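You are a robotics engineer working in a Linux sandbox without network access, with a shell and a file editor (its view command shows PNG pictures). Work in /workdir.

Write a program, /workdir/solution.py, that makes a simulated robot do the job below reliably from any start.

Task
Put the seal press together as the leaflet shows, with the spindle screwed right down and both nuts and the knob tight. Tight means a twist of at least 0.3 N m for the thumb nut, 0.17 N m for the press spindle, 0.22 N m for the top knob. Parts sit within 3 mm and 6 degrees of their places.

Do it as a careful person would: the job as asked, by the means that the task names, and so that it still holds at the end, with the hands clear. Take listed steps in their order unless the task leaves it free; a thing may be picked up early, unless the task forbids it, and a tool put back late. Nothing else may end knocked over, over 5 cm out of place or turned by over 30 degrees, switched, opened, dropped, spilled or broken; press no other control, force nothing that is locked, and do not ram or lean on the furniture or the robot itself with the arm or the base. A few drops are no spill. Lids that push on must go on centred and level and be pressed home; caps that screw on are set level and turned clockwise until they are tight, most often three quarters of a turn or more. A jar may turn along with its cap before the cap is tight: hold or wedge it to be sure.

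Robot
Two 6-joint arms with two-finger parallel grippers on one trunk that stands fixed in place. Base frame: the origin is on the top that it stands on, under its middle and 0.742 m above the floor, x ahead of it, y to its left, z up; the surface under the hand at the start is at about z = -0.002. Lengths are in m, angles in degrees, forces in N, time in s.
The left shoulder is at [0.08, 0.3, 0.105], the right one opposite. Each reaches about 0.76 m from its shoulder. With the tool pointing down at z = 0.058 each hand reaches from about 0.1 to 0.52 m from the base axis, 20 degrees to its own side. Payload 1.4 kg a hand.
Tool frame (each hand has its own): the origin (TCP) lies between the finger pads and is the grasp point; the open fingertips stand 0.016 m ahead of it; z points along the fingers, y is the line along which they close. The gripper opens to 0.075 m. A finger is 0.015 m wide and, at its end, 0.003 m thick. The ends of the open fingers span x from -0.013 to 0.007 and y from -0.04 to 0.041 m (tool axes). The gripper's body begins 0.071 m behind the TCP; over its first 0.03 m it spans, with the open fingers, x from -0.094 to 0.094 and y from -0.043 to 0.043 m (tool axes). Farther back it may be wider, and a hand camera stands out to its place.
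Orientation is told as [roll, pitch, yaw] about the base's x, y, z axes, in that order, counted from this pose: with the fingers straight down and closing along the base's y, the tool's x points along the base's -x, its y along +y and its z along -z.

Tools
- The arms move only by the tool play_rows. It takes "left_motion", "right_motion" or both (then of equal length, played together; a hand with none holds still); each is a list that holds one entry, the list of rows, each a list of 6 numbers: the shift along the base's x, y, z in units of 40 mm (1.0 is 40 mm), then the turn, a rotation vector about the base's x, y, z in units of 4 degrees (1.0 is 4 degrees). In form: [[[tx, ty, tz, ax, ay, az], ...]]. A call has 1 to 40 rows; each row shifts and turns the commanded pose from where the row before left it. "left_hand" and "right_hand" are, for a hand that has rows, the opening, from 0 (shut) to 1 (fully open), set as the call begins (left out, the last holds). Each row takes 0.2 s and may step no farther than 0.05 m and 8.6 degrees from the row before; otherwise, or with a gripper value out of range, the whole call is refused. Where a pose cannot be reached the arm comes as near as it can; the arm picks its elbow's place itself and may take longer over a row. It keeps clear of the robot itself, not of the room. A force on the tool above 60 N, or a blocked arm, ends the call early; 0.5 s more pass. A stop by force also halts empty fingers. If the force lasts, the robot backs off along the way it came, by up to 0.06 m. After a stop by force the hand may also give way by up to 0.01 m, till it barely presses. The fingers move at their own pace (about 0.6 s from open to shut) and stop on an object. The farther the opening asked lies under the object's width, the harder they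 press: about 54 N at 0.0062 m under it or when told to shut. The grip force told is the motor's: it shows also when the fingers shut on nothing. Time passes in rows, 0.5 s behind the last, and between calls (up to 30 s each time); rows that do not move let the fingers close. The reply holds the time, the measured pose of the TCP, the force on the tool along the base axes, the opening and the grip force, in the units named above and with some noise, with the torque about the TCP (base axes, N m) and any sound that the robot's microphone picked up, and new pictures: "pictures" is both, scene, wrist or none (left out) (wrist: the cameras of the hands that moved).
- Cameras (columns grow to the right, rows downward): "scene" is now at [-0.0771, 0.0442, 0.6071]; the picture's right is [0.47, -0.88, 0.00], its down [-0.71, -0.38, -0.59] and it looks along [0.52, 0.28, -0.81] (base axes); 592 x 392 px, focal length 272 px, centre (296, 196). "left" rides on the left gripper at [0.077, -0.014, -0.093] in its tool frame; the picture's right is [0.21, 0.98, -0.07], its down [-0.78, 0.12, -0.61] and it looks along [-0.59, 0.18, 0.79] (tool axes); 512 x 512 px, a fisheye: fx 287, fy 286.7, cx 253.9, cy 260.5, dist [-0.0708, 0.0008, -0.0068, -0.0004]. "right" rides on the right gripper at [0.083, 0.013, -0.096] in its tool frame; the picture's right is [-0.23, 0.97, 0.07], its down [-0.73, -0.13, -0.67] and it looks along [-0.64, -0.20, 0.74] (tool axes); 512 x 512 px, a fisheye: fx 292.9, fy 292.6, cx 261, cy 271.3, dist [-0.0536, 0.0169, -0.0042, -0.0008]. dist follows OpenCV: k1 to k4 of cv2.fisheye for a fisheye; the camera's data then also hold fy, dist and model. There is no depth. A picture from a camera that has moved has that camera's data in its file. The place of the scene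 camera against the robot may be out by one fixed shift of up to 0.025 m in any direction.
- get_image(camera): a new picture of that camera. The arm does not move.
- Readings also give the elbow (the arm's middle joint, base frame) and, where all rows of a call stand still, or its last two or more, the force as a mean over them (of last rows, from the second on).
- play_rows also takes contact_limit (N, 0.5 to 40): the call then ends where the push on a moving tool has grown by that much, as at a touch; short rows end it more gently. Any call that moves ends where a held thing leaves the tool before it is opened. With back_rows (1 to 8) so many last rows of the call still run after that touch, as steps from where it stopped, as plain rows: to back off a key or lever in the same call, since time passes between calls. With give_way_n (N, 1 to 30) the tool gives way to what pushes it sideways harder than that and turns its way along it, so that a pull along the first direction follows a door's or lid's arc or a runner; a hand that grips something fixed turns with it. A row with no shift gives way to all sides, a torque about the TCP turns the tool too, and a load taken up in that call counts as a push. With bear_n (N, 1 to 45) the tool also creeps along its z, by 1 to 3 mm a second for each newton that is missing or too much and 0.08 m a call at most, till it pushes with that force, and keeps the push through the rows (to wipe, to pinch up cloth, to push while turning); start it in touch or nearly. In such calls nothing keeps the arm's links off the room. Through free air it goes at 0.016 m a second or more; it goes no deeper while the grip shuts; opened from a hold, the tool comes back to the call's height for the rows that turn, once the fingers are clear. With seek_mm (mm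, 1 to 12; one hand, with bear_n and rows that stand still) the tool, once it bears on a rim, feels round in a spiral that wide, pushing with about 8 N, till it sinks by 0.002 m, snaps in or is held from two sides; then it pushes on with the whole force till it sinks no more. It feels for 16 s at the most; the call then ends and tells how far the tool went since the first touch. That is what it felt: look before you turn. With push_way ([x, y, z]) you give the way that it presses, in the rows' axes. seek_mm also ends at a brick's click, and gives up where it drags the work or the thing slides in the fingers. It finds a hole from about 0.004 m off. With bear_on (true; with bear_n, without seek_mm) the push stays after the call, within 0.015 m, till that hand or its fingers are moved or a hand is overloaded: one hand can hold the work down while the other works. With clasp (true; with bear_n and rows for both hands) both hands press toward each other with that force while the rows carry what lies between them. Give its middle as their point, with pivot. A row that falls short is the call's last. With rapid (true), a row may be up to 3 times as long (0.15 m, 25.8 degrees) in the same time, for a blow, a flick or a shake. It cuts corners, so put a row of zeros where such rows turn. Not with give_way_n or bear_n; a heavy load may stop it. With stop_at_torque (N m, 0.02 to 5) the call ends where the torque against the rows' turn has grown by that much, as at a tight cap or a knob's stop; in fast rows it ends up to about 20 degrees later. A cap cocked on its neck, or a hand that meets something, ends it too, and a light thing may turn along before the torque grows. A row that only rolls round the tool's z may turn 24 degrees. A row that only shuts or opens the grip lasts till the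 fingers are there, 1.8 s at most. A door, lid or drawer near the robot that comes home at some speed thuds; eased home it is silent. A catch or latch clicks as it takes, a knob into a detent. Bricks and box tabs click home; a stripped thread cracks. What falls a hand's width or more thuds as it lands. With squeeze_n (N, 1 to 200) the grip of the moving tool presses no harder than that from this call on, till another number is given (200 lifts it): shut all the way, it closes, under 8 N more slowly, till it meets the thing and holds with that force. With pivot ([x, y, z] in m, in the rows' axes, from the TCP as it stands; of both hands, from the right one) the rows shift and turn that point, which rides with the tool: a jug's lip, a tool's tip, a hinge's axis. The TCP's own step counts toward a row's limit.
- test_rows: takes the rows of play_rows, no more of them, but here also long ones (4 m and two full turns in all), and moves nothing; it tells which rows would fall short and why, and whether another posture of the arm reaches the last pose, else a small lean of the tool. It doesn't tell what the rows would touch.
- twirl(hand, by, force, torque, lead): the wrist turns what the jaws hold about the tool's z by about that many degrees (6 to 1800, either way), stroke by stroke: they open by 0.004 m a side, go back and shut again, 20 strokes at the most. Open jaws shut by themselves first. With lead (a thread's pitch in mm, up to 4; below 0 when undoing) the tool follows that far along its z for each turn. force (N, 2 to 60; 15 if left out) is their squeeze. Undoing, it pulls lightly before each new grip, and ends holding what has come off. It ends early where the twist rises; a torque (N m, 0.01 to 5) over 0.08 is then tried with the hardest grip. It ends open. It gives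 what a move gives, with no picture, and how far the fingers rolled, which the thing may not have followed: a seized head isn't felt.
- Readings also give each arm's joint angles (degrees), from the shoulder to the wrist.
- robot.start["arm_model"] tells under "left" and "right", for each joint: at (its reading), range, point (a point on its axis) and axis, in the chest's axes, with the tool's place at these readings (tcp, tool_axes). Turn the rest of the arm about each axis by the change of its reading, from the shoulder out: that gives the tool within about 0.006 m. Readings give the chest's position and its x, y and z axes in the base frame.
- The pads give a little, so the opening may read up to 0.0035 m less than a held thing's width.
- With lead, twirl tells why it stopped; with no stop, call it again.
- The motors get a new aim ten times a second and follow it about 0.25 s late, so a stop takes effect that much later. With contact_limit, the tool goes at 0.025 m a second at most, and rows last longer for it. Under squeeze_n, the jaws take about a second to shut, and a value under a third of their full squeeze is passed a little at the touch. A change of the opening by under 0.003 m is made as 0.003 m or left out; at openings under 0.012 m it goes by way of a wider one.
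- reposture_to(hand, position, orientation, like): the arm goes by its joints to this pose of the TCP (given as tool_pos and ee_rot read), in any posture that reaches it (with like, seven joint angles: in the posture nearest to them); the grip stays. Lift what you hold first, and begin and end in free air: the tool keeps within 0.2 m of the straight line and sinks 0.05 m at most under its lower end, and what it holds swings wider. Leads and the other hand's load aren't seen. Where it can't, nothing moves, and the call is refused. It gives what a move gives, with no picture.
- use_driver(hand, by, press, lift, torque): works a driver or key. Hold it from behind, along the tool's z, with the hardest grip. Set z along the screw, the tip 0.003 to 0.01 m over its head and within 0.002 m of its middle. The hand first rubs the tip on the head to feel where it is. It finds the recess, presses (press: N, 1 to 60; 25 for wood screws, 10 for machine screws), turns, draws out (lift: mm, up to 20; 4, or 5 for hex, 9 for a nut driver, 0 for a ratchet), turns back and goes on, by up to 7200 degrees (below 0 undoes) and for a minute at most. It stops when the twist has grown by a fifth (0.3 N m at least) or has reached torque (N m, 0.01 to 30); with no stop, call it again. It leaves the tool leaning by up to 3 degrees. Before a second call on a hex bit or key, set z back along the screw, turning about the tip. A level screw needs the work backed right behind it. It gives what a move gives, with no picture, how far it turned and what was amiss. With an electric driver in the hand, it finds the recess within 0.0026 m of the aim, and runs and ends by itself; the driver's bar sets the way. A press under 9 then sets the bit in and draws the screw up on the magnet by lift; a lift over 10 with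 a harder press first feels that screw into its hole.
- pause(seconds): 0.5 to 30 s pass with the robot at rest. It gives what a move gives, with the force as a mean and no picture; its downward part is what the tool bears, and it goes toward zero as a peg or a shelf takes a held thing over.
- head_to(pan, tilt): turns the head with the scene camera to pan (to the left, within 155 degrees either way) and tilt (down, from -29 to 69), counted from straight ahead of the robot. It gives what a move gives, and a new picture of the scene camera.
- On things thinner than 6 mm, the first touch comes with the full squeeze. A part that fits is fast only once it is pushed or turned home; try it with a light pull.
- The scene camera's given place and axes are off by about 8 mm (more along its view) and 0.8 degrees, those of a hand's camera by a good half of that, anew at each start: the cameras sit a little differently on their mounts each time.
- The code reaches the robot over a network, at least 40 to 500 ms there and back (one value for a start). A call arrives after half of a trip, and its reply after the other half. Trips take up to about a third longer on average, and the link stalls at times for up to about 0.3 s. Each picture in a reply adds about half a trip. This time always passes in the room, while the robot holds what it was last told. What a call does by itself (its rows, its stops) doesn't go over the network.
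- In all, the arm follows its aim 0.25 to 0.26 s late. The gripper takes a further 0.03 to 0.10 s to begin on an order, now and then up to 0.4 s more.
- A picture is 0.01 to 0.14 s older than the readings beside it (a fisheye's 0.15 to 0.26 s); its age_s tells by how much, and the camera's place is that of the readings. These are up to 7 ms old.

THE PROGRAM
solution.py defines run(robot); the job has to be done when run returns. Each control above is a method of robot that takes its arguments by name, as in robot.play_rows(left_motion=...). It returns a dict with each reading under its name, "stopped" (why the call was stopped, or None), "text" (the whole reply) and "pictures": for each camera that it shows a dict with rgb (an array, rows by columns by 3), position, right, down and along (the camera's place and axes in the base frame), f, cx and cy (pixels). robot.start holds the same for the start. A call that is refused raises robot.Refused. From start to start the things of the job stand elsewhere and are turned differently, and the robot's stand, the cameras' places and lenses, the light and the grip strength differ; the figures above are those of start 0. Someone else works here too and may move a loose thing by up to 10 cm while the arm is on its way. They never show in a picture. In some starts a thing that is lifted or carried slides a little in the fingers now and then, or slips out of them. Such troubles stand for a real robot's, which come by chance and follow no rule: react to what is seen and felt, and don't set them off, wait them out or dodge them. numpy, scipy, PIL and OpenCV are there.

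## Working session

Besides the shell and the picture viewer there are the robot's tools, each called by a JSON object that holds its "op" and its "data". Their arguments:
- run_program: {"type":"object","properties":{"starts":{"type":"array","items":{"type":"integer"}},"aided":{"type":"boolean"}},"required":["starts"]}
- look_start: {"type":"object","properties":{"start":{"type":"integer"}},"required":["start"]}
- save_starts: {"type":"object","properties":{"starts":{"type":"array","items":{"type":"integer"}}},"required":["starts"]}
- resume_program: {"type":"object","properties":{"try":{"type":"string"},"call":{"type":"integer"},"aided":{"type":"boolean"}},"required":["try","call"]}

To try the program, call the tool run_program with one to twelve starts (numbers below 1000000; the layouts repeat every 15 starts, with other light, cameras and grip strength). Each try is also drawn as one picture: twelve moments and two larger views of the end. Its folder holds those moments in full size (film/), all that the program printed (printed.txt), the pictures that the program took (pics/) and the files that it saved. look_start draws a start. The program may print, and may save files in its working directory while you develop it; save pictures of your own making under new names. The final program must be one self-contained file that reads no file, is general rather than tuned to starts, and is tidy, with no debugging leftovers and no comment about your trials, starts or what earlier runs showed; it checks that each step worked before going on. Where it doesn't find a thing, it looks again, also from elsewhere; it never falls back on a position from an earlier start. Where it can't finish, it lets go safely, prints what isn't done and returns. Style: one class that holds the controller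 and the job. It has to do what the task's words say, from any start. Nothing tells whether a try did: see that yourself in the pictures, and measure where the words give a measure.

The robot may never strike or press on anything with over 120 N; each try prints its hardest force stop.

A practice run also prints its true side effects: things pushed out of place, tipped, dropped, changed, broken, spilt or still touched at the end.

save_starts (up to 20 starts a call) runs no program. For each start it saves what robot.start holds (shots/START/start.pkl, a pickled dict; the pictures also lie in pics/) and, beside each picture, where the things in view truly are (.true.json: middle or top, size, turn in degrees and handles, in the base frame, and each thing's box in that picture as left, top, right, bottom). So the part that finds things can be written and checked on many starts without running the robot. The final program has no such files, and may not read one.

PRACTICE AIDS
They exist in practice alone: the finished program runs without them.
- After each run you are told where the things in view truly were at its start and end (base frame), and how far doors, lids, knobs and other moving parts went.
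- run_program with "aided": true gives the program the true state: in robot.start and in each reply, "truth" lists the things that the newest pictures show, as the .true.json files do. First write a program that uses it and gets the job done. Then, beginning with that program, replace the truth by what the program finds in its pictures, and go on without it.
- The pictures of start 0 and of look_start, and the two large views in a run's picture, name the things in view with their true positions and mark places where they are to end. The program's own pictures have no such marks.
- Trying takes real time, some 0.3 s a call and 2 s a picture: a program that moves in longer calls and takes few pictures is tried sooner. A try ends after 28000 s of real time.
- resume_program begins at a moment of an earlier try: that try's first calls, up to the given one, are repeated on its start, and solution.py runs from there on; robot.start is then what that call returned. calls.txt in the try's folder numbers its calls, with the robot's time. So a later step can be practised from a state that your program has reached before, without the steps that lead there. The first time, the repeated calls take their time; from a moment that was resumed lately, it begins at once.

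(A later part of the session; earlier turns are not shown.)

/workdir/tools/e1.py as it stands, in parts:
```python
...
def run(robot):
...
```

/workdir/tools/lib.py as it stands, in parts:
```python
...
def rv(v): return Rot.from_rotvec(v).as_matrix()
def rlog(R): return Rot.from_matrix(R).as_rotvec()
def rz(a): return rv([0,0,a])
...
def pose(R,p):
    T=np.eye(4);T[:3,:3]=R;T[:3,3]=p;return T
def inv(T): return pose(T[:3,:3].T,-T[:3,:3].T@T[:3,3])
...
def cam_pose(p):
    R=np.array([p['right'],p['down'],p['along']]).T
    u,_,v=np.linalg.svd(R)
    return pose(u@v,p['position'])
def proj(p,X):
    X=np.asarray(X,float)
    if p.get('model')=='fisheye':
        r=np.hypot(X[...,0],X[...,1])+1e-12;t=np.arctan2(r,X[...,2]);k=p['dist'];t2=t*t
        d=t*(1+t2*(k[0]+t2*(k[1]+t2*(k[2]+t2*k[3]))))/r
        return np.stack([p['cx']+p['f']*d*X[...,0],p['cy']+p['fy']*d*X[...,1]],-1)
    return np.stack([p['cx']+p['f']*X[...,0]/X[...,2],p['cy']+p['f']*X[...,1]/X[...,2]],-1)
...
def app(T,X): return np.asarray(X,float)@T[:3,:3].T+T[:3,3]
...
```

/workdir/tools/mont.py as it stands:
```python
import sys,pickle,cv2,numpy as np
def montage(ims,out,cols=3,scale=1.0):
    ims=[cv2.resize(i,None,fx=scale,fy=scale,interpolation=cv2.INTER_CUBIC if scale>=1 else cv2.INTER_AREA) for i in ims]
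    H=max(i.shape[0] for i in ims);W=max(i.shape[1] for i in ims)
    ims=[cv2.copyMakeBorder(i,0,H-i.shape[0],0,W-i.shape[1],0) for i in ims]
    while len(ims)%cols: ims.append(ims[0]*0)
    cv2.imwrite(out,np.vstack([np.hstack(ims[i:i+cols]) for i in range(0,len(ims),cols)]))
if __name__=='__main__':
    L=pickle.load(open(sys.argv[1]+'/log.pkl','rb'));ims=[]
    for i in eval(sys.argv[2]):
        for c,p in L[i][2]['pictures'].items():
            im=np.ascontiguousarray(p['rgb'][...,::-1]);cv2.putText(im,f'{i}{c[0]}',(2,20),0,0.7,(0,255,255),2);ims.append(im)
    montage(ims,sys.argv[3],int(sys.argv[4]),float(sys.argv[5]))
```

View /workdir/tmp/a.png

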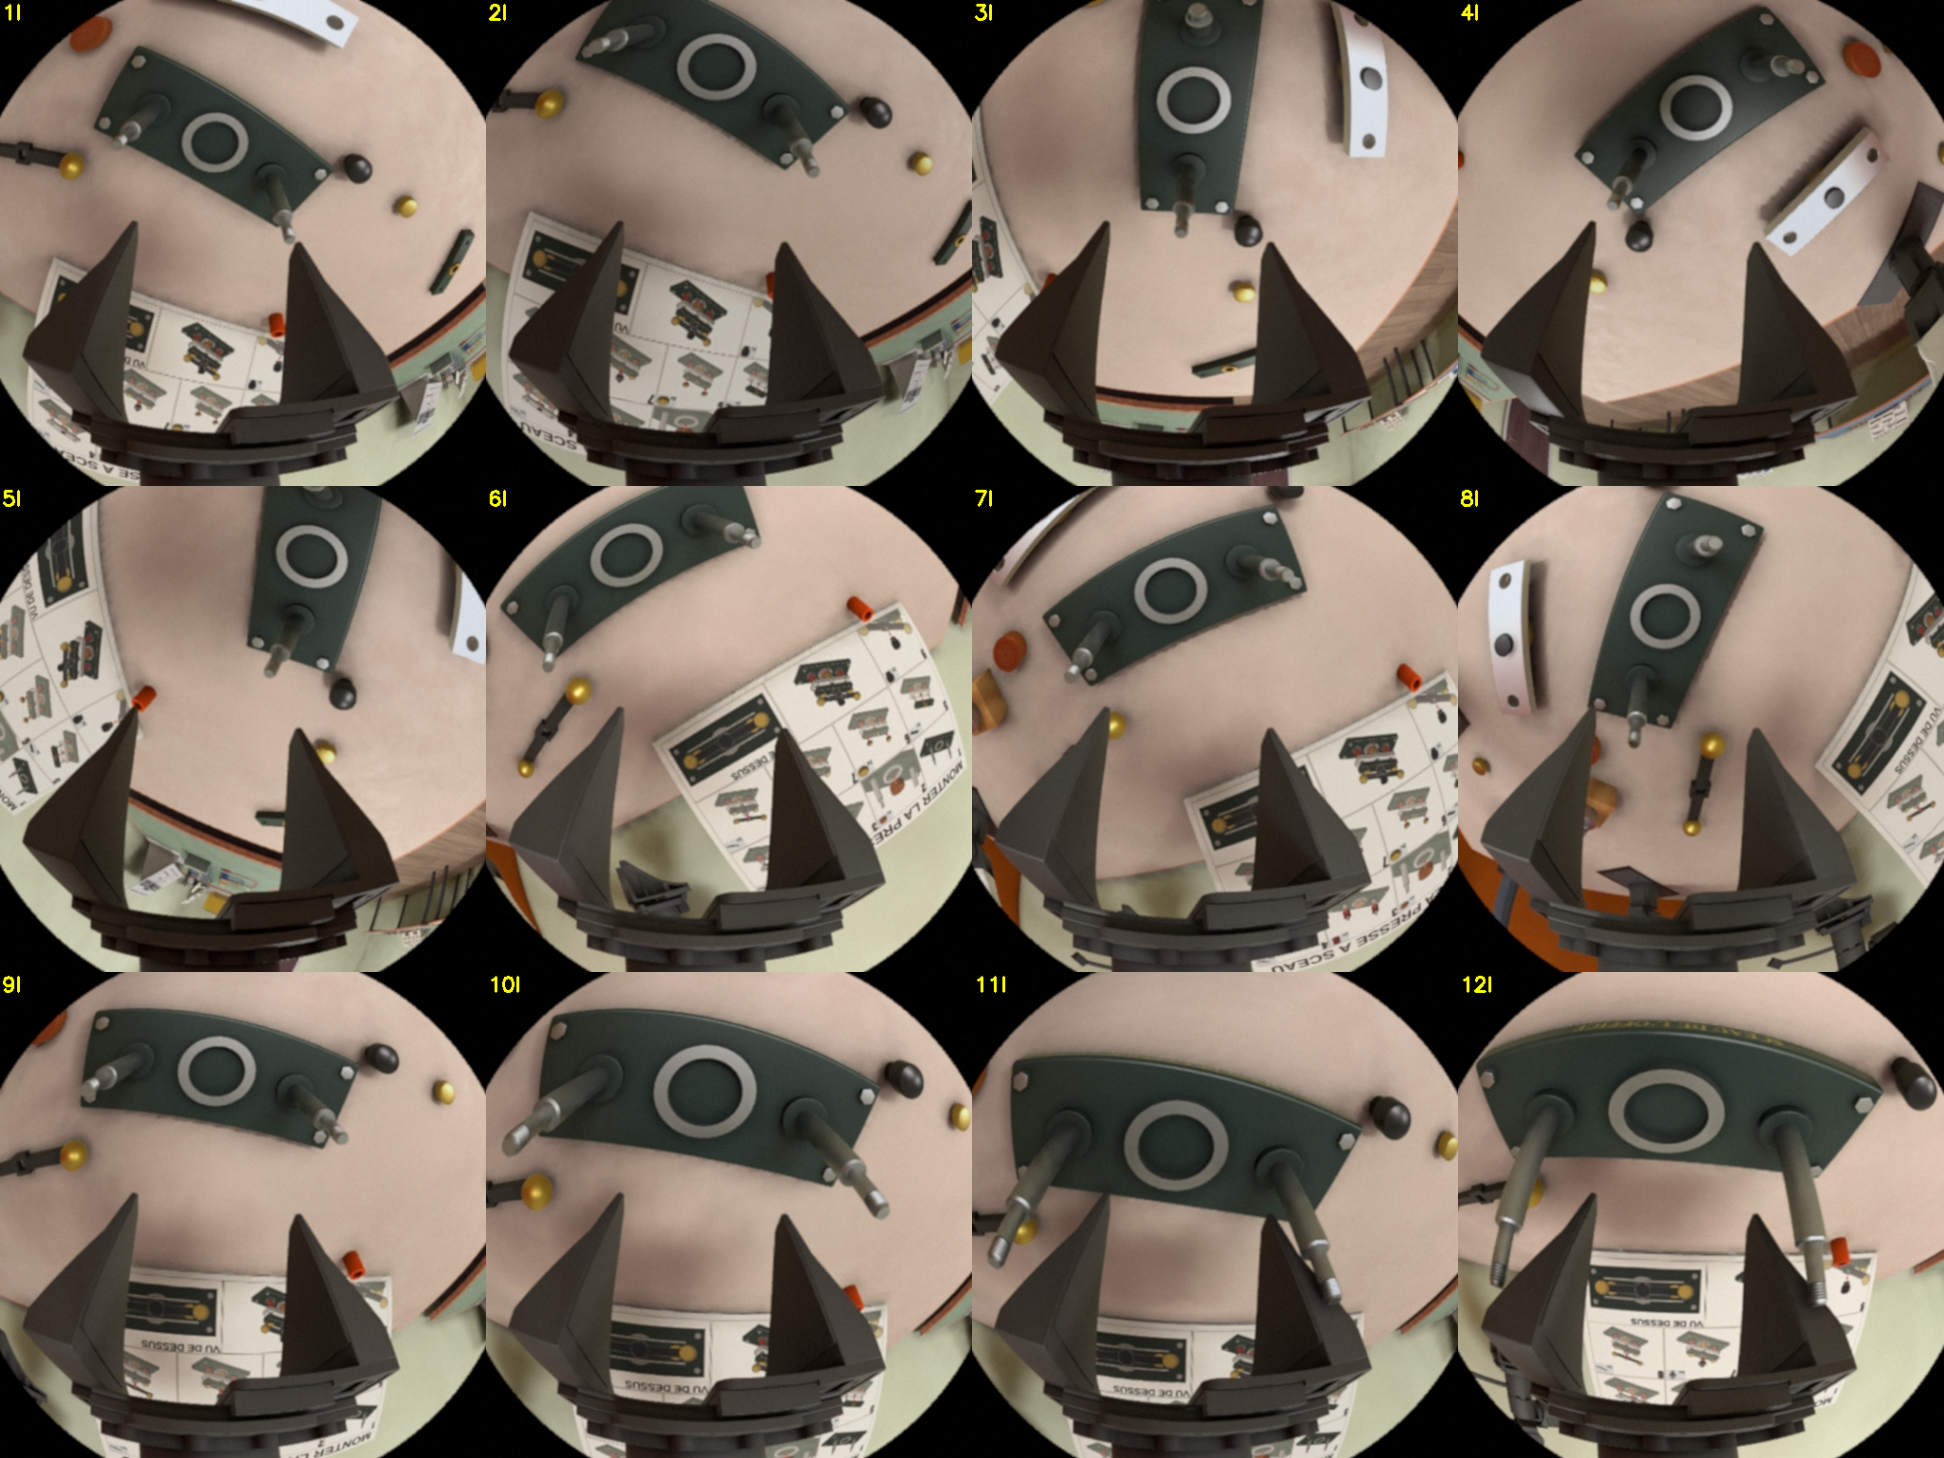

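View /workdir/tmp/b.png

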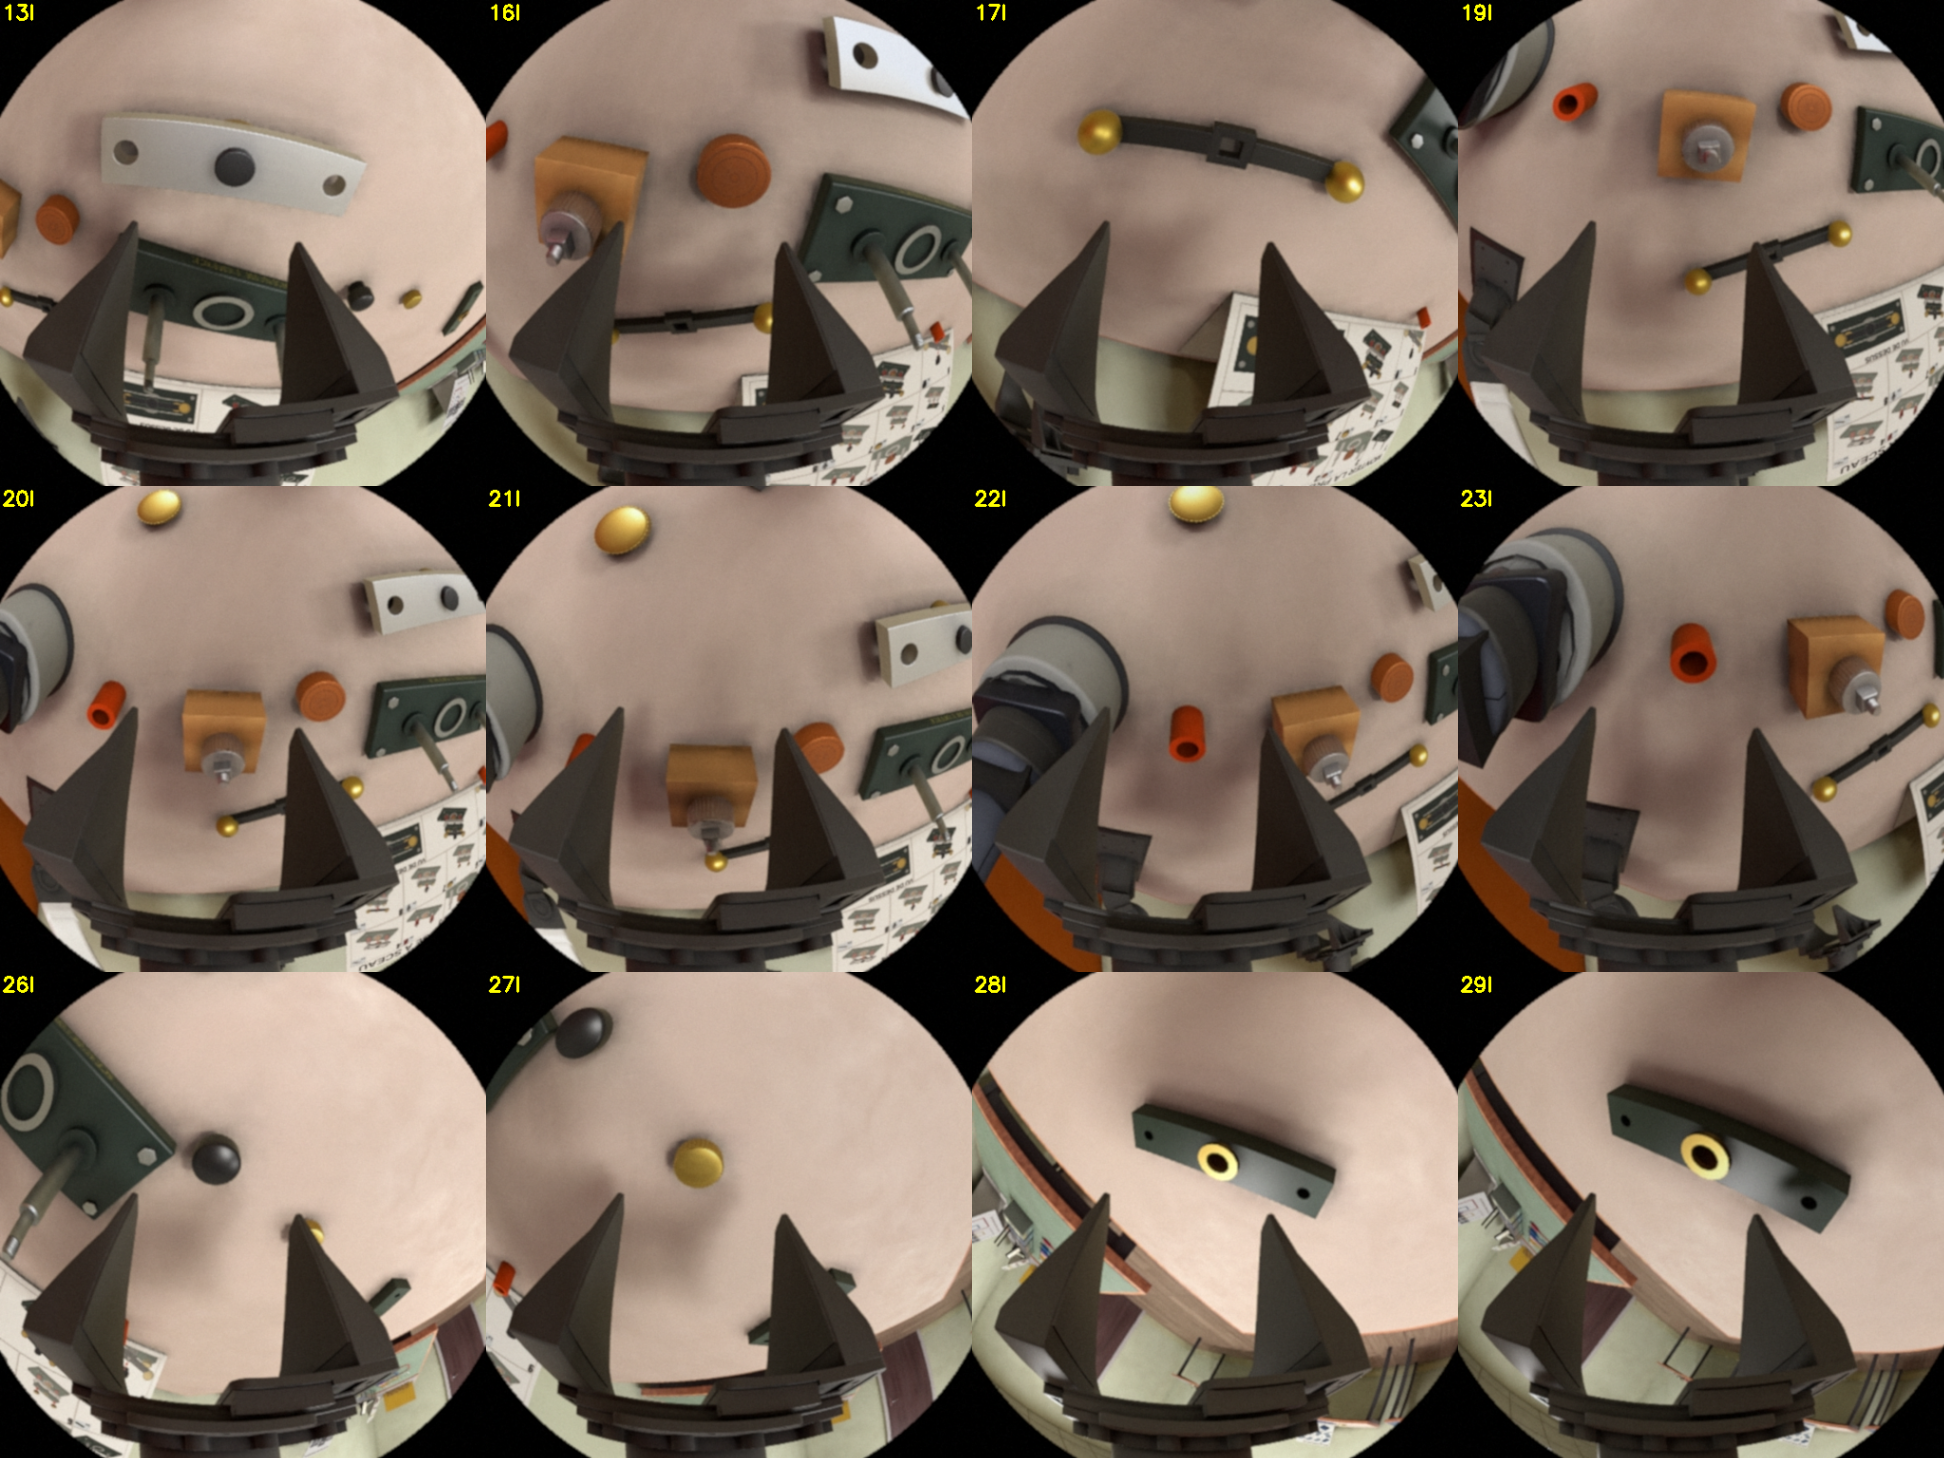

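View /workdir/tmp/c.png

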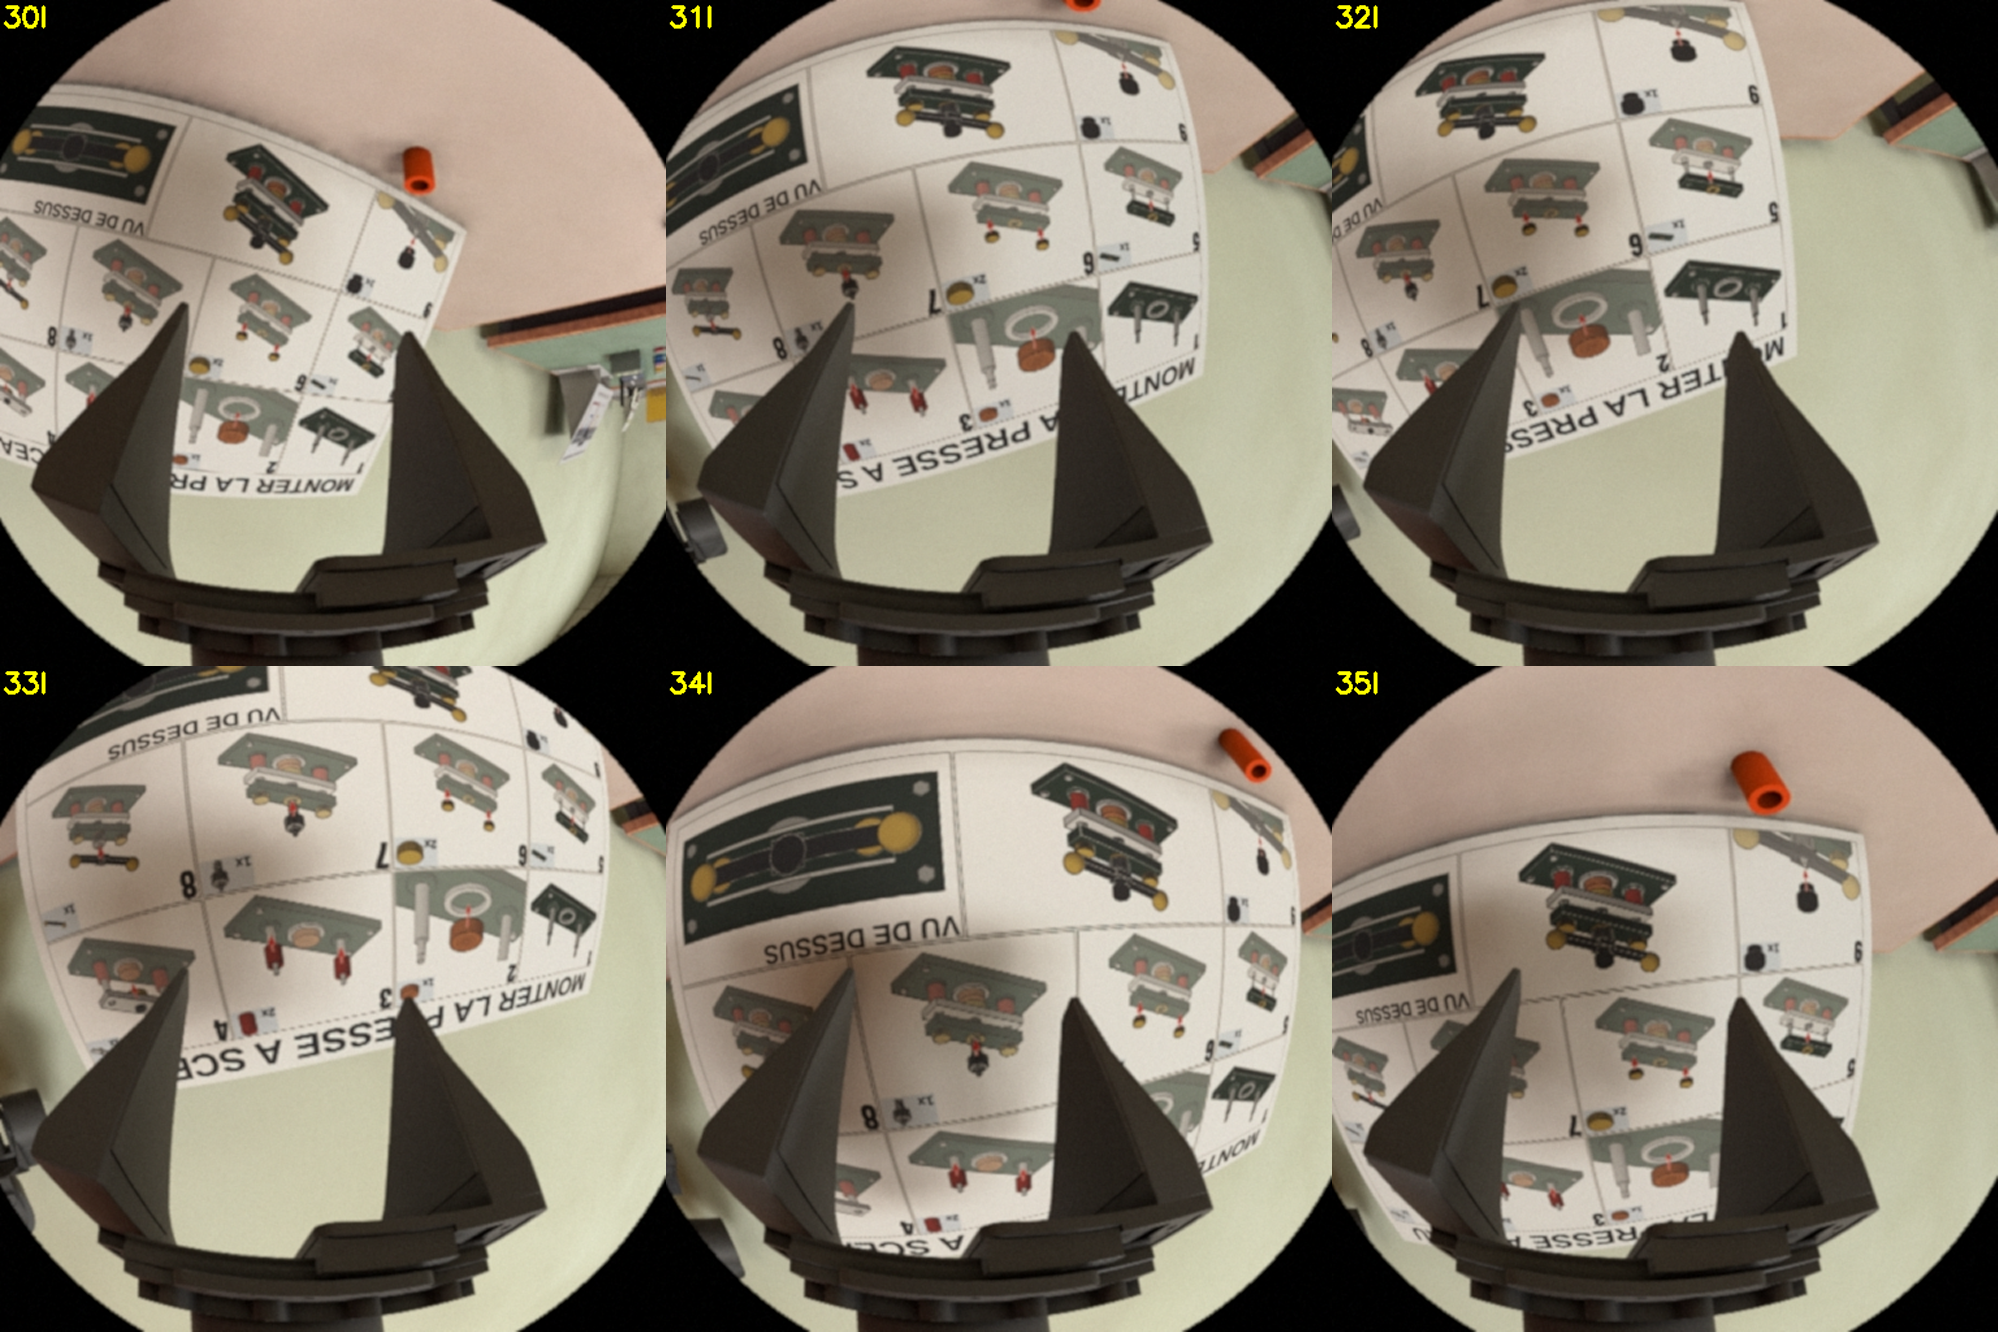

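```bash
cd /workdir && cat > tools/zoom.py <<'E'
import sys,pickle,cv2,numpy as np
from mont import montage
def crop(rgb,x,y,w,h,z,grid=20):
    im=cv2.resize(np.ascontiguousarray(rgb[y:y+h,x:x+w,::-1]),None,fx=z,fy=z,interpolation=cv2.INTER_CUBIC)
    im=(255*(im/255.)**0.7).astype(np.uint8)
    if grid:
      for u in range(-(-x//grid)*grid,x+w,grid):
        cv2.putText(im,str(u),(int((u-x+.5)*z)-10,10),0,0.35,(255,255,0),1)
        for v in range(-(-y//grid)*grid,y+h,grid): cv2.circle(im,(int((u-x+.5)*z),int((v-y+.5)*z)),1,(255,255,0),-1)
      for v in range(-(-y//grid)*grid,y+h,grid): cv2.putText(im,str(v),(0,int((v-y+.5)*z)+4),0,0.35,(255,255,0),1)
    return im
E
cd tools; python3 - <<'E'
from zoom import *
L=pickle.load(open('../runs/004_start0/log.pkl','rb'))
g=lambda i:L[i][2]['pictures']['left']['rgb']
montage([crop(g(12),0,30,480,340,3),crop(g(10),0,30,480,240,3)],'../tmp/a.png',1)
im=cv2.imread('../tmp/a.png');cv2.imwrite('../tmp/a.png',im[:1740])
E
```

```text
(no output)
```

View /workdir/tmp/a.png

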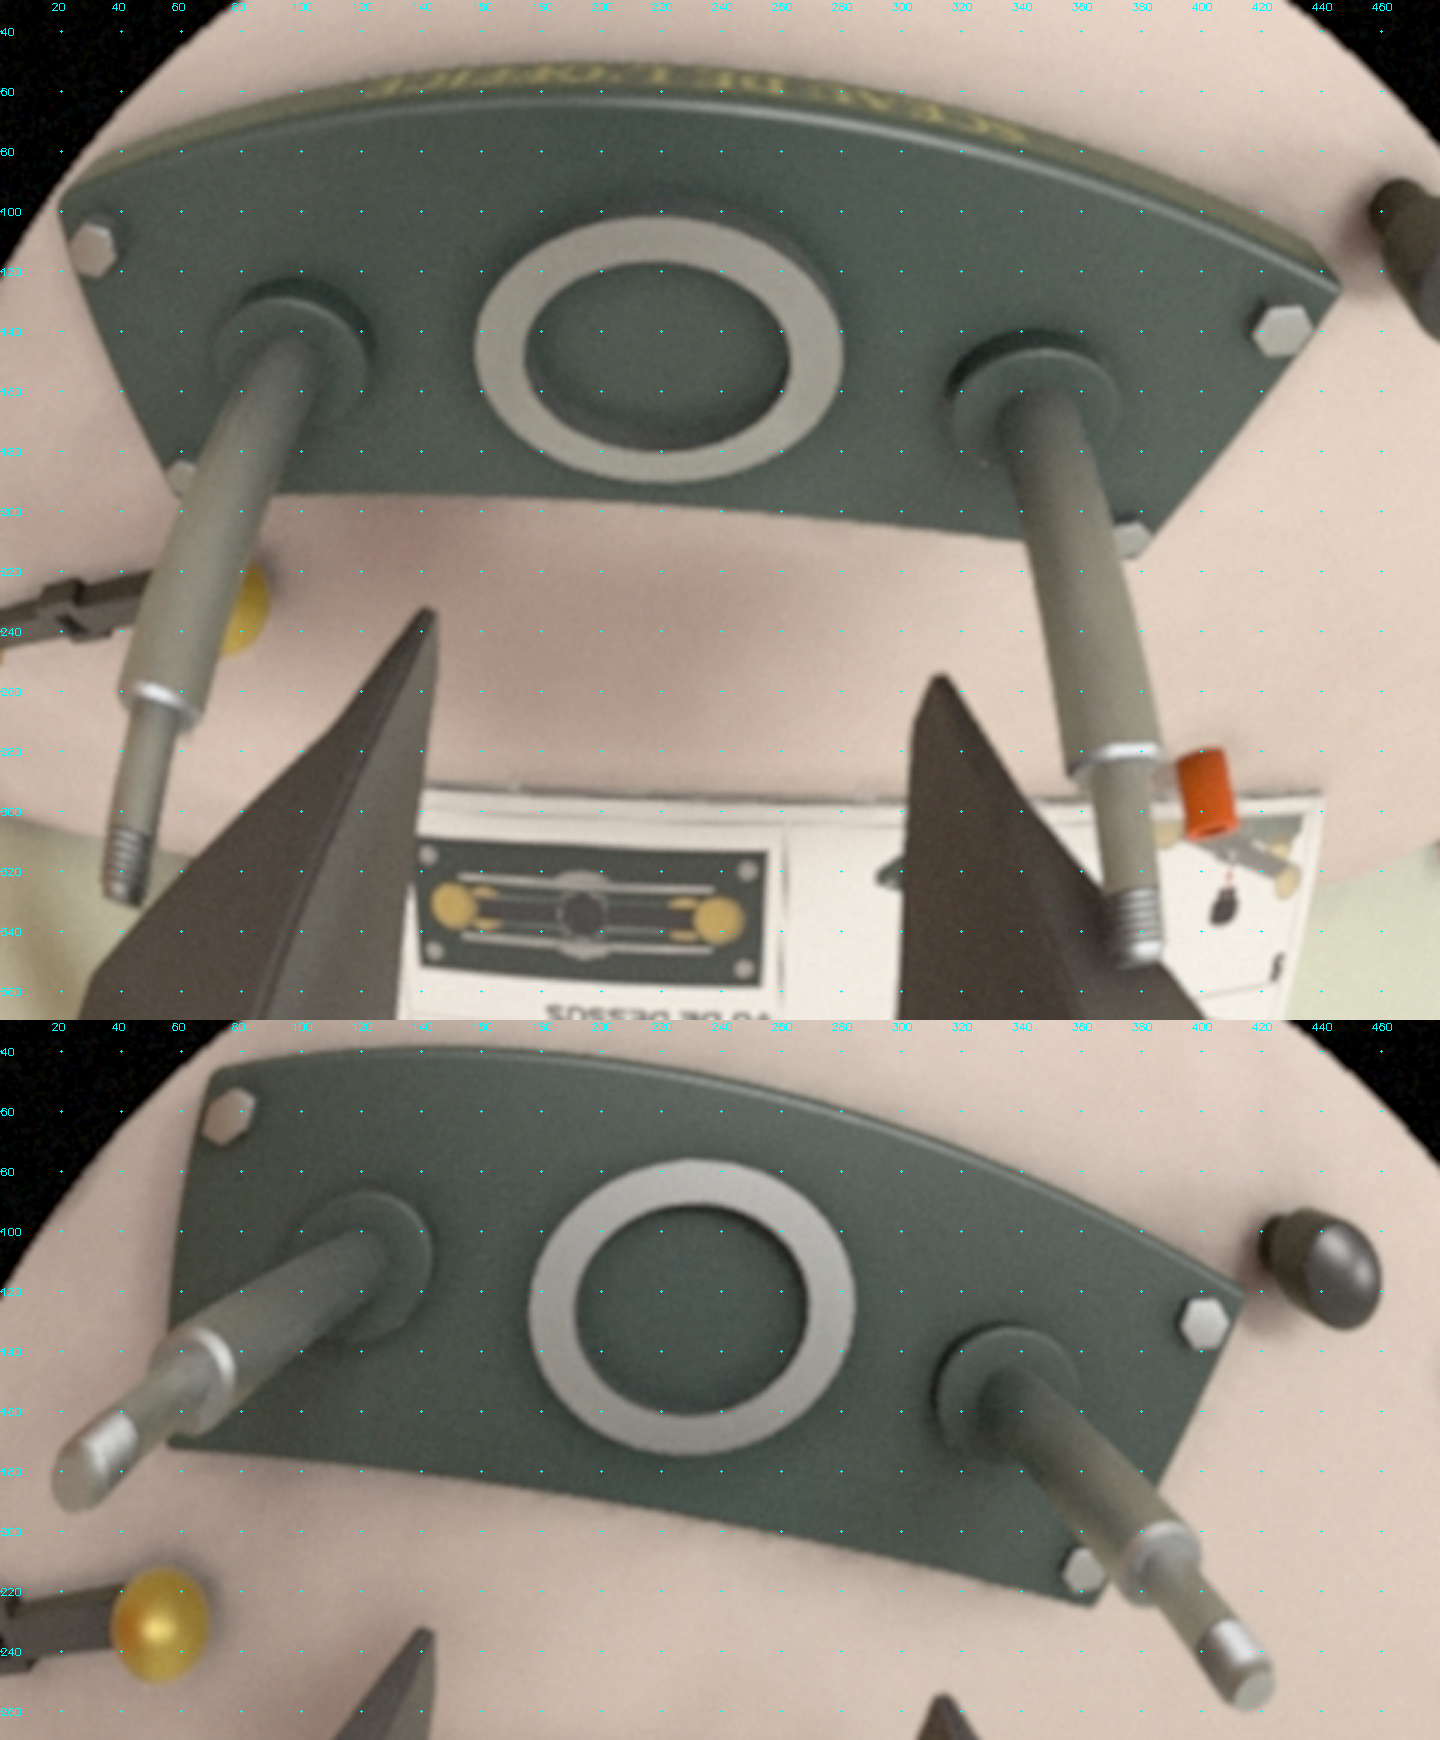

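```bash
cd /workdir && cat > tools/vis.py <<'E'
from lib import *
from types import SimpleNamespace as NS
from scipy.spatial import ConvexHull
def solid(paint,corners):
    corners=np.asarray(corners,float)/1000
    hull=ConvexHull(corners,qhull_options='Qt C-1e-9')
    planes,face=np.unique(hull.equations.round(7),axis=0,return_inverse=True)
    marks=[]
    for i,(tri,nb) in enumerate(zip(hull.simplices,hull.neighbors)):
        for j,o in enumerate(nb):
            if face[i]<face[o]:
                a,b=corners[np.delete(tri,j)];n=int(np.linalg.norm(b-a)/0.0022)+1
                marks+=[[*(a+(b-a)*(t+.5)/n),*((b-a)/n),face[i],face[o]] for t in range(n)]
    marks=np.array(marks)
    return NS(paint=paint,corners=corners,planes=planes,points=marks[:,:3],runs=marks[:,3:6],faces=marks[:,6:].astype(int))
def lathe(paint,profile,x=0,y=0,n=24):
    a=np.arange(n)*2*np.pi/n;g=2/(1+np.cos(np.pi/n))
    return solid(paint,[[x+g*r*np.cos(t),y+g*r*np.sin(t),z] for r,z in profile for t in a])
def box(paint,l,w,z0,z1,x=0,y=0):
    return solid(paint,[[x+a*l/2,y+b*w/2,z] for a in(-1,1) for b in(-1,1) for z in(z0,z1)])
def disc(paint,r,z,x=0,n=24): return lathe(paint,[(r,z-.05),(r,z+.05)],x,n=n)
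def cast(shape,eye,dirs):
    depth=np.full(len(dirs),np.inf);which=np.full(len(dirs),-1)
    for i,s in enumerate(shape):
        mid=s.corners.mean(0);v=mid-eye;rad2=((s.corners-mid)**2).sum(1).max()
        near=np.flatnonzero(v@v-(dirs@v)**2<rad2)
        slope=dirs[near]@s.planes[:,:3].T+1e-12
        t=-(s.planes[:,:3]@eye+s.planes[:,3])/slope
        a=np.where(slope<0,t,0).max(1);b=np.where(slope>0,t,np.inf).min(1)
        hit=(a<b)&(a<depth[near]);depth[near[hit]]=a[hit];which[near[hit]]=i
    return depth,which
def outline(shape,eye):
    P=[];D=[];O=[];S=[]
    for i,s in enumerate(shape):
        front=s.planes[:,:3]@eye+s.planes[:,3]>0
        k=front[s.faces[:,0]]!=front[s.faces[:,1]]
        p=s.points[k];o=np.cross(s.runs[k],p-eye);o*=np.sign(((p-s.corners.mean(0))*o).sum(1))[:,None]
        P.append(p);D.append(s.runs[k]);O.append(o/(np.linalg.norm(o,axis=1,keepdims=True)+1e-15));S.append(np.full(len(p),i))
    P,D,O,S=map(np.concatenate,(P,D,O,S))
    v=P+0.0004*O-eye;far=np.linalg.norm(v,axis=1)
    depth,which=cast(shape,eye,v/far[:,None])
    paints=np.array([s.paint for s in shape]+[''])
    flat=np.array([np.ptp(s.corners[:,2])<2e-4 for s in shape])
    k=(depth>far-0.0012)&(paints[which]!=paints[S])
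    v=P-0.0002*O-eye;far=np.linalg.norm(v,axis=1)
    k&=cast(shape,eye,v/far[:,None])[1]==S
    return P[k],D[k],O[k],S[k],which[k]
def sample(img,uv):
    uv=np.asarray(uv,np.float32)
    return cv2.remap(img,uv[...,0],uv[...,1],cv2.INTER_LINEAR,borderMode=cv2.BORDER_REPLICATE)
GAMMA=1.0
def prep(p):
    if 'img' not in p:
        p['img']=cv2.GaussianBlur((p['rgb'].astype(np.float32)/160)**GAMMA*160,(0,0),0.7)
        h,w=p['rgb'].shape[:2];m=np.zeros((h,w),np.uint8);m[3:-3,3:-3]=1
        if p.get('model')=='fisheye':
            y,x=np.mgrid[:h,:w];r=np.hypot(x-p['cx'],y-p['cy']).astype(int)
            lit=np.bincount(r.ravel(),(p['img'].max(2)>25).ravel())/np.maximum(np.bincount(r.ravel()),1)
            m[r>np.flatnonzero(lit>0.3).max()-5]=0
        p['free']=m
    return p
def nudge(T,d): return T@pose(rv(d[3:6]),d[:3])
def gap(A,B):
    D=inv(A)@B;return np.r_[D[:3,3],rlog(D[:3,:3])]
def match(p,shape,T,reach,free):
    P,D,O,S,Bk=outline(shape,inv(T)[:3,3])
    X=app(T,P);uv=proj(p,X);run=proj(p,app(T,P+D/2))-proj(p,app(T,P-D/2));length=np.linalg.norm(run,axis=1)+1e-9
    n=np.c_[run[:,1],-run[:,0]]/length[:,None]
    px=((proj(p,app(T,P+1e-4*O))-uv)*n).sum(1)*1e4;n*=np.sign(px)[:,None];px=np.abs(px)
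    k=(sample(free,uv[None])[0]>0)&(length>0.3)&(X[:,2]>0.01) if len(uv) else np.zeros(0,bool)
    m=NS(P=P[k],O=O[k],S=S[k],B=Bk[k],uv=uv[k],n=n[k],px=px[k],length=np.minimum(length[k],4))
    if k.sum()<4: return None
    t=np.arange(-np.ceil(reach)-1.5,np.ceil(reach)+1.6,0.5)
    at=m.uv[:,None]+t[:,None]*m.n[:,None];tg=np.c_[-m.n[:,1],m.n[:,0]][:,None]
    prof=(sample(p['img'],at-tg)+sample(p['img'],at)+sample(p['img'],at+tg))/3
    g=np.linalg.norm(prof[:,2:]-prof[:,:-2],axis=2);c=g[:,1:-1];t=t[2:-2]
    score=np.where((c>=g[:,:-2])&(c>g[:,2:])&(sample(free,at)[:,2:-2]>0),c**0.7*np.exp(-(t/reach)**2),0)
    j=score.argmax(1);i=np.arange(len(j));a,b,c=g[i,j],g[i,j+1],g[i,j+2]
    m.off=t[j]+0.25*(a-c)/np.minimum(a-2*b+c,-1e-6)*(score.max(1)>0);m.strength=b*(score.max(1)>0)
    m.w=m.length/3*np.clip((m.strength-3)/12,0,1)
    m.J=np.c_[m.O,np.cross(m.P,m.O)]*m.px[:,None]
    return m
def fit(p,shape,T,sig,reaches=(10,6,4,2.5,2,2),free=None,prior=None):
    prep(p);free=p['free'] if free is None else free;prior=T if prior is None else prior
    W=np.diag(1/np.array(sig,float)**2);m=None
    for reach in reaches:
        m=match(p,shape,T,reach,free)
        if m is None: return None
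        d=np.zeros(6);e=gap(prior,T)
        for s in np.linspace(reach/2,max(reach/6,.45),5):
            w=m.w/(1+((m.off-m.J@d)/s)**2/2)**2/max(s,.6)**2
            H=m.J.T@(m.J*w[:,None]);d=np.linalg.solve(H+W,m.J.T@(w*m.off)-W@e)
        T=nudge(T,d);m.res=m.off-m.J@d
    m.T=T;m.H=H;m.wr=w;m.score=(m.w*3*np.exp(-m.res**2/2)).sum()/m.length.sum()
    return m
def draw(p,ms,z=3,box=None,pad=15):
    ms=[m for m in ms if m is not None]
    if box is None:
        uv=np.vstack([m.uv for m in ms]);lo=np.maximum(uv.min(0)-pad,0).astype(int);hi=(uv.max(0)+pad).astype(int)
    else: lo,hi=np.array(box[:2]),np.array(box[2:])
    im=cv2.resize(np.ascontiguousarray(p['rgb'][lo[1]:hi[1],lo[0]:hi[0],::-1]),None,fx=z,fy=z,interpolation=cv2.INTER_CUBIC)
    im=(255*(im/255.)**0.7).astype(np.uint8)
    for m in ms:
        for i,u in enumerate(m.uv):
            ok=abs(getattr(m,'res',m.off)[i])<0.8 and m.w[i]>0.1*m.length[i]
            cv2.circle(im,tuple((((u-lo+.5)*z-.5)*8).astype(int).tolist()),9,(0,255,0) if ok else (255,0,255),-1,cv2.LINE_AA,3)
    return im
def fit_shape(make,par,views,free_names,its=6,sig=(.01,.01,.01,.1,.1,.1),pw=2.0):
    """views: list of [pic,T,free,sig,prior]"""
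    par=dict(par);p0=dict(par)
    for it in range(its):
        sh=make(**par);n=len(free_names);alts=[make(**{**par,k:par[k]+0.2}) for k in free_names]
        H=np.eye(n)/pw**2;g=np.array([p0[k]-par[k] for k in free_names])/pw**2;ms=[]
        for v in views:
            sg=v[3] if len(v)>3 else sig;pr=v[4] if len(v)>4 else None
            m=fit(v[0],sh,v[1],sg,(4,3) if it<its//2 else (2.5,2),v[2],pr);ms.append(m)
            if m is None: continue
            v[1]=m.T;Js=np.zeros((len(m.P),n))
            for si in np.unique(m.S):
                k=m.S==si;C=sh[si].corners
                h=np.einsum('ncj,nj->nc',C[None]-m.P[k][:,None],m.O[k]);dd=np.linalg.norm(C[None]-m.P[k][:,None],axis=2)
                w=(h>-1e-7)/(dd+1e-6);w/=w.sum(1,keepdims=True)+1e-12
                for j,al in enumerate(alts): Js[k,j]=((w@(al[si].corners-C))*m.O[k]).sum(1)*m.px[k]/0.2
            w=m.w/(1+(m.res/(1.5 if it<its//2 else .6))**2)/.36
            A=m.J.T@(m.J*w[:,None])+np.diag(1/np.array(sg)**2);Bm=Js.T@(m.J*w[:,None]);K=Bm@np.linalg.inv(A)
            e=np.zeros(6) if pr is None else gap(pr,m.T)/np.array(sg)**2
            H+=Js.T@(Js*w[:,None])-K@Bm.T;g+=Js.T@(w*m.res)-K@(m.J.T@(w*m.res)-e)
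        d=np.linalg.solve(H,g)
        for k,x in zip(free_names,d): par[k]+=x
    print({k:(round(float(par[k]),2),round(float(s),2)) for k,s in zip(free_names,np.sqrt(np.diag(np.linalg.inv(H))))})
    return par,ms
E
cd tools; python3 - <<'E'
from vis import *
from scipy.optimize import least_squares
L=pickle.load(open('../runs/004_start0/log.pkl','rb'))
P=lambda i:L[i][2]['pictures']['left']
def obs(x):
    a,b,h,bx,by,px,zt,zs,ro,ri=x
    return {12:[((-a,-b,h),(20,98.3)),((a,-b,h),(446.7,127)),((-bx,-by,h+2),(31.7,113.3)),((bx,-by,h+2),(427.3,140.3)),((bx,by,h+2),(376,209.3)),((-bx,by,h+2),(62,190)),((-px,0,zt),(40.7,329.3)),((px,0,zt),(379.3,349.3)),((-px,0,zs),(53.3,266.7)),((px,0,zs),(372.3,285)),((-ro,0,h+5),(158.3,150)),((ro,0,h+5),(281,155)),((-ri,0,h+5),(175.3,150.5)),((ri,0,h+5),(263.7,154))],
    10:[((-a,-b,h),(70.7,47)),((a,-b,h),(415,121.3)),((a,b,h),(365,226)),((-a,b,h),(55.7,172.3)),((-bx,-by,h+2),(76,62.3)),((bx,-by,h+2),(401,131)),((bx,by,h+2),(361.7,213.3)),((-px,0,zt),(26.7,182.7)),((px,0,zt),(416.7,252.7)),((-px,0,zs),(64,149.3)),((px,0,zs),(386.7,211))]}
B=pose(rz(np.radians(45)),[.381,.175,-.002])
def res(x):
    r=[]
    for n,(i,o) in enumerate(obs(x[:10]).items()):
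        T=nudge(inv(cam_pose(P(i)))@B,x[10+6*n:16+6*n])
        r+=list((proj(P(i),app(T,np.array([a for a,b in o])*[1,-1,1]/1e3))+.5-[b for a,b in o]).ravel())
    return r+[x[2]-13,x[18]*300]
s=least_squares(res,np.r_[90,40,13,80,30,55,100,80,25,19,np.zeros(12)],x_scale=np.r_[np.ones(10),np.ones(12)*.01])
print(s.x[:10].round(1),(s.x[:10]/.925).round(1),s.x[10:].round(3),np.abs(s.fun).max())
E
```

```text
[106.9  42.9  13.   98.1  31.5  60.8 104.9  79.9  28.4  20.3] [115.5  46.4  14.  106.1  34.1  65.7 113.4  86.4  30.7  22. ] [-0.011  0.017 -0.008  0.071  0.041  0.033 -0.013  0.008 -0.     0.051
  0.035  0.014] 2.2513574351571606
```

```bash
cd /workdir/tools; cat > shapes.py <<'E'
from vis import *
def mk_base(a,b,h,bx,by,bh,br,px,zt,zs,ro,ri,zr,rp,rs):
    S=[box('green',2*a,2*b,0,h),disc('steel',ro,zr,n=36),disc('green',ri,zr+.06,n=36)]
    for x in(-1,1):
        S+=[lathe('steel',[(br,bh-.05),(br,bh+.05)],x*bx,y*by,n=12) for y in(-1,1)]
        S+=[lathe('steel',[(rp,h+4),(rp,zs-1),(rp-1,zs)],x*px,n=16),lathe('steel',[(rs,zs),(rs,zt-.8),(rs-.8,zt)],x*px,n=16)]
    return S
def scaled(sh,k):
    return [NS(paint=s.paint,corners=s.corners*k,planes=s.planes*[1,1,1,k],points=s.points*k,runs=s.runs*k,faces=s.faces) for s in sh]
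E
cat > f1.py <<'E'
from shapes import *
import vis,sys
from mont import montage
vis.GAMMA=float(sys.argv[1])
L=pickle.load(open('../runs/004_start0/log.pkl','rb'))
P=lambda i:prep(L[i][2]['pictures']['left'])
st=np.array([P(i)['rgb'].mean(2) for i in range(1,36)]);fm=cv2.dilate((np.percentile(st,85,axis=0)<95).astype(np.uint8),np.ones((9,9),np.uint8))
free=P(1)['free']*(1-fm)
par=dict(a=106.9,b=42.9,h=13,bx=98,by=31.5,bh=15,br=5,px=61,zt=105,zs=80,ro=28.4,ri=20.5,zr=18,rp=6,rs=4)
B=pose(rz(np.radians(45)),[.381,.175,-.002])
B=nudge(B,np.array([-0.013,0.008,0,0.051,0.035,0.014]))
views=[]
t=time.time()
for i in range(1,13):
    best=None;rng=np.random.default_rng(0)
    for tr in range(12):
        T0=inv(cam_pose(P(i)))@pose(rz(np.radians(46)),[.374,.17,-.002]);T0[:3,3]*=1.07
        T0=pose(rv(rng.normal(0,.04,3)),[0,0,0])@T0
        m=fit(P(i),mk_base(**par) if tr==0 else sh,T0,[.02]*3+[.07]*3,(25,16,10,6,4,3),free);sh=mk_base(**par) if tr==0 else sh
        if best is None or m.score>best.score:best=m
    print(i,round(best.score,2),end='; ');views.append([P(i),best.T,free])
print(time.time()-t)
par,ms=fit_shape(mk_base,par,views,[k for k in par if k!='px'],10)
print([round(m.score,2) for m in ms],np.median(np.abs(np.concatenate([m.res[m.w>.3] for m in ms]))))
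montage([draw(views[i][0],[ms[i]],2) for i in(0,6,9,11)],'../tmp/a.png',2)
pickle.dump([(i+1,m.T,m.H) for i,m in enumerate(ms)],open('../tmp/base0.pkl','wb'))
for i,m in enumerate(ms):
    T=m.T.copy();T[:3,3]*=.925;W=cam_pose(P(i+1))@T
    print(i+1,(W[:3,3]*1e3).round(1),Rot.from_matrix(W[:3,:3]).as_euler('zyx',True).round(2),(np.sqrt(np.diag(np.linalg.inv(m.H)))*[1e3,1e3,1e3,57,57,57]).round(2))
E
python3 f1.py 2.2 | head -3;python3 f1.py 1.0
```

```text
1 0.7; 2 0.57; 3 0.48; 4 0.6; 5 0.58; 6 0.69; 7 0.59; 8 0.61; 9 0.56; 10 0.56; 11 0.67; 12 0.51; 5.849384069442749
{'a': (108.41, 0.11), 'b': (44.33, 0.05), 'h': (3.79, 0.22), 'bx': (96.77, 0.11), 'by': (31.62, 0.05), 'bh': (8.99, 0.22), 'br': (5.34, 0.03), 'zt': (97.33, 0.19), 'zs': (73.26, 0.2), 'ro': (27.6, 0.03), 'ri': (20.33, 0.02), 'zr': (11.44, 0.18), 'rp': (6.85, 0.02), 'rs': (3.86, 0.02)}
[np.float64(0.84), np.float64(0.78), np.float64(0.77), np.float64(0.72), np.float64(0.79), np.float64(0.85), np.float64(0.82), np.float64(0.83), np.float64(0.81), np.float64(0.86), np.float64(0.81), np.float64(0.39)] 0.10429212262130136
1 0.75; 2 0.68; 3 0.66; 4 0.67; 5 0.65; 6 0.76; 7 0.69; 8 0.68; 9 0.65; 10 0.6; 11 0.72; 12 0.54; 5.998172044754028
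{'a': (107.48, 0.1), 'b': (43.86, 0.04), 'h': (4.31, 0.21), 'bx': (96.22, 0.1), 'by': (31.47, 0.04), 'bh': (9.46, 0.21), 'br': (5.62, 0.03), 'zt': (96.95, 0.18), 'zs': (72.96, 0.19), 'ro': (27.73, 0.02), 'ri': (19.91, 0.02), 'zr': (11.98, 0.17), 'rp': (6.84, 0.02), 'rs': (3.75, 0.02)}
[np.float64(0.87), np.float64(0.88), np.float64(0.83), np.float64(0.78), np.float64(0.84), np.float64(0.89), np.float64(0.9), np.float64(0.89), np.float64(0.89), np.float64(0.89), np.float64(0.84), np.float64(0.4)] 0.1281236324132692
1 [358.1 172.8  17.1] [45.86  4.03  0.89] [0.05 0.05 0.13 0.07 0.07 0.04]
2 [359.7 169.8  17.3] [45.79  3.77  0.47] [0.04 0.04 0.11 0.05 0.07 0.04]
3 [363.3 163.5  18.4] [46.09  3.82 -0.23] [0.06 0.04 0.16 0.05 0.09 0.04]
4 [368.6 163.9  14.9] [46.14  3.3  -0.4 ] [0.04 0.04 0.11 0.05 0.07 0.04]
5 [361.  162.2  14.1] [45.14  3.62 -0.94] [0.08 0.04 0.19 0.07 0.11 0.05]
6 [360.1 179.7  10.5] [45.16  3.35  1.34] [0.04 0.05 0.11 0.06 0.06 0.05]
7 [359.  180.6  18.4] [45.78  3.92  1.65] [0.04 0.04 0.1  0.06 0.06 0.03]
8 [365.4 181.8  14.5] [45.23  3.04  1.78] [0.04 0.04 0.11 0.06 0.06 0.03]
9 [359.7 173.6  19.3] [46.1   3.86  1.04] [0.04 0.03 0.09 0.05 0.06 0.03]
10 [364.2 172.2  17.9] [45.97  3.52  0.92] [0.03 0.02 0.05 0.03 0.04 0.03]
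11 [362.1 175.1  15.7] [46.03  4.04  1.14] [0.03 0.03 0.05 0.04 0.03 0.03]
12 [3.558e+02 1.843e+02 1.000e-01] [46.58  5.61  2.04] [0.06 0.07 0.11 0.07 0.06 0.04]
```

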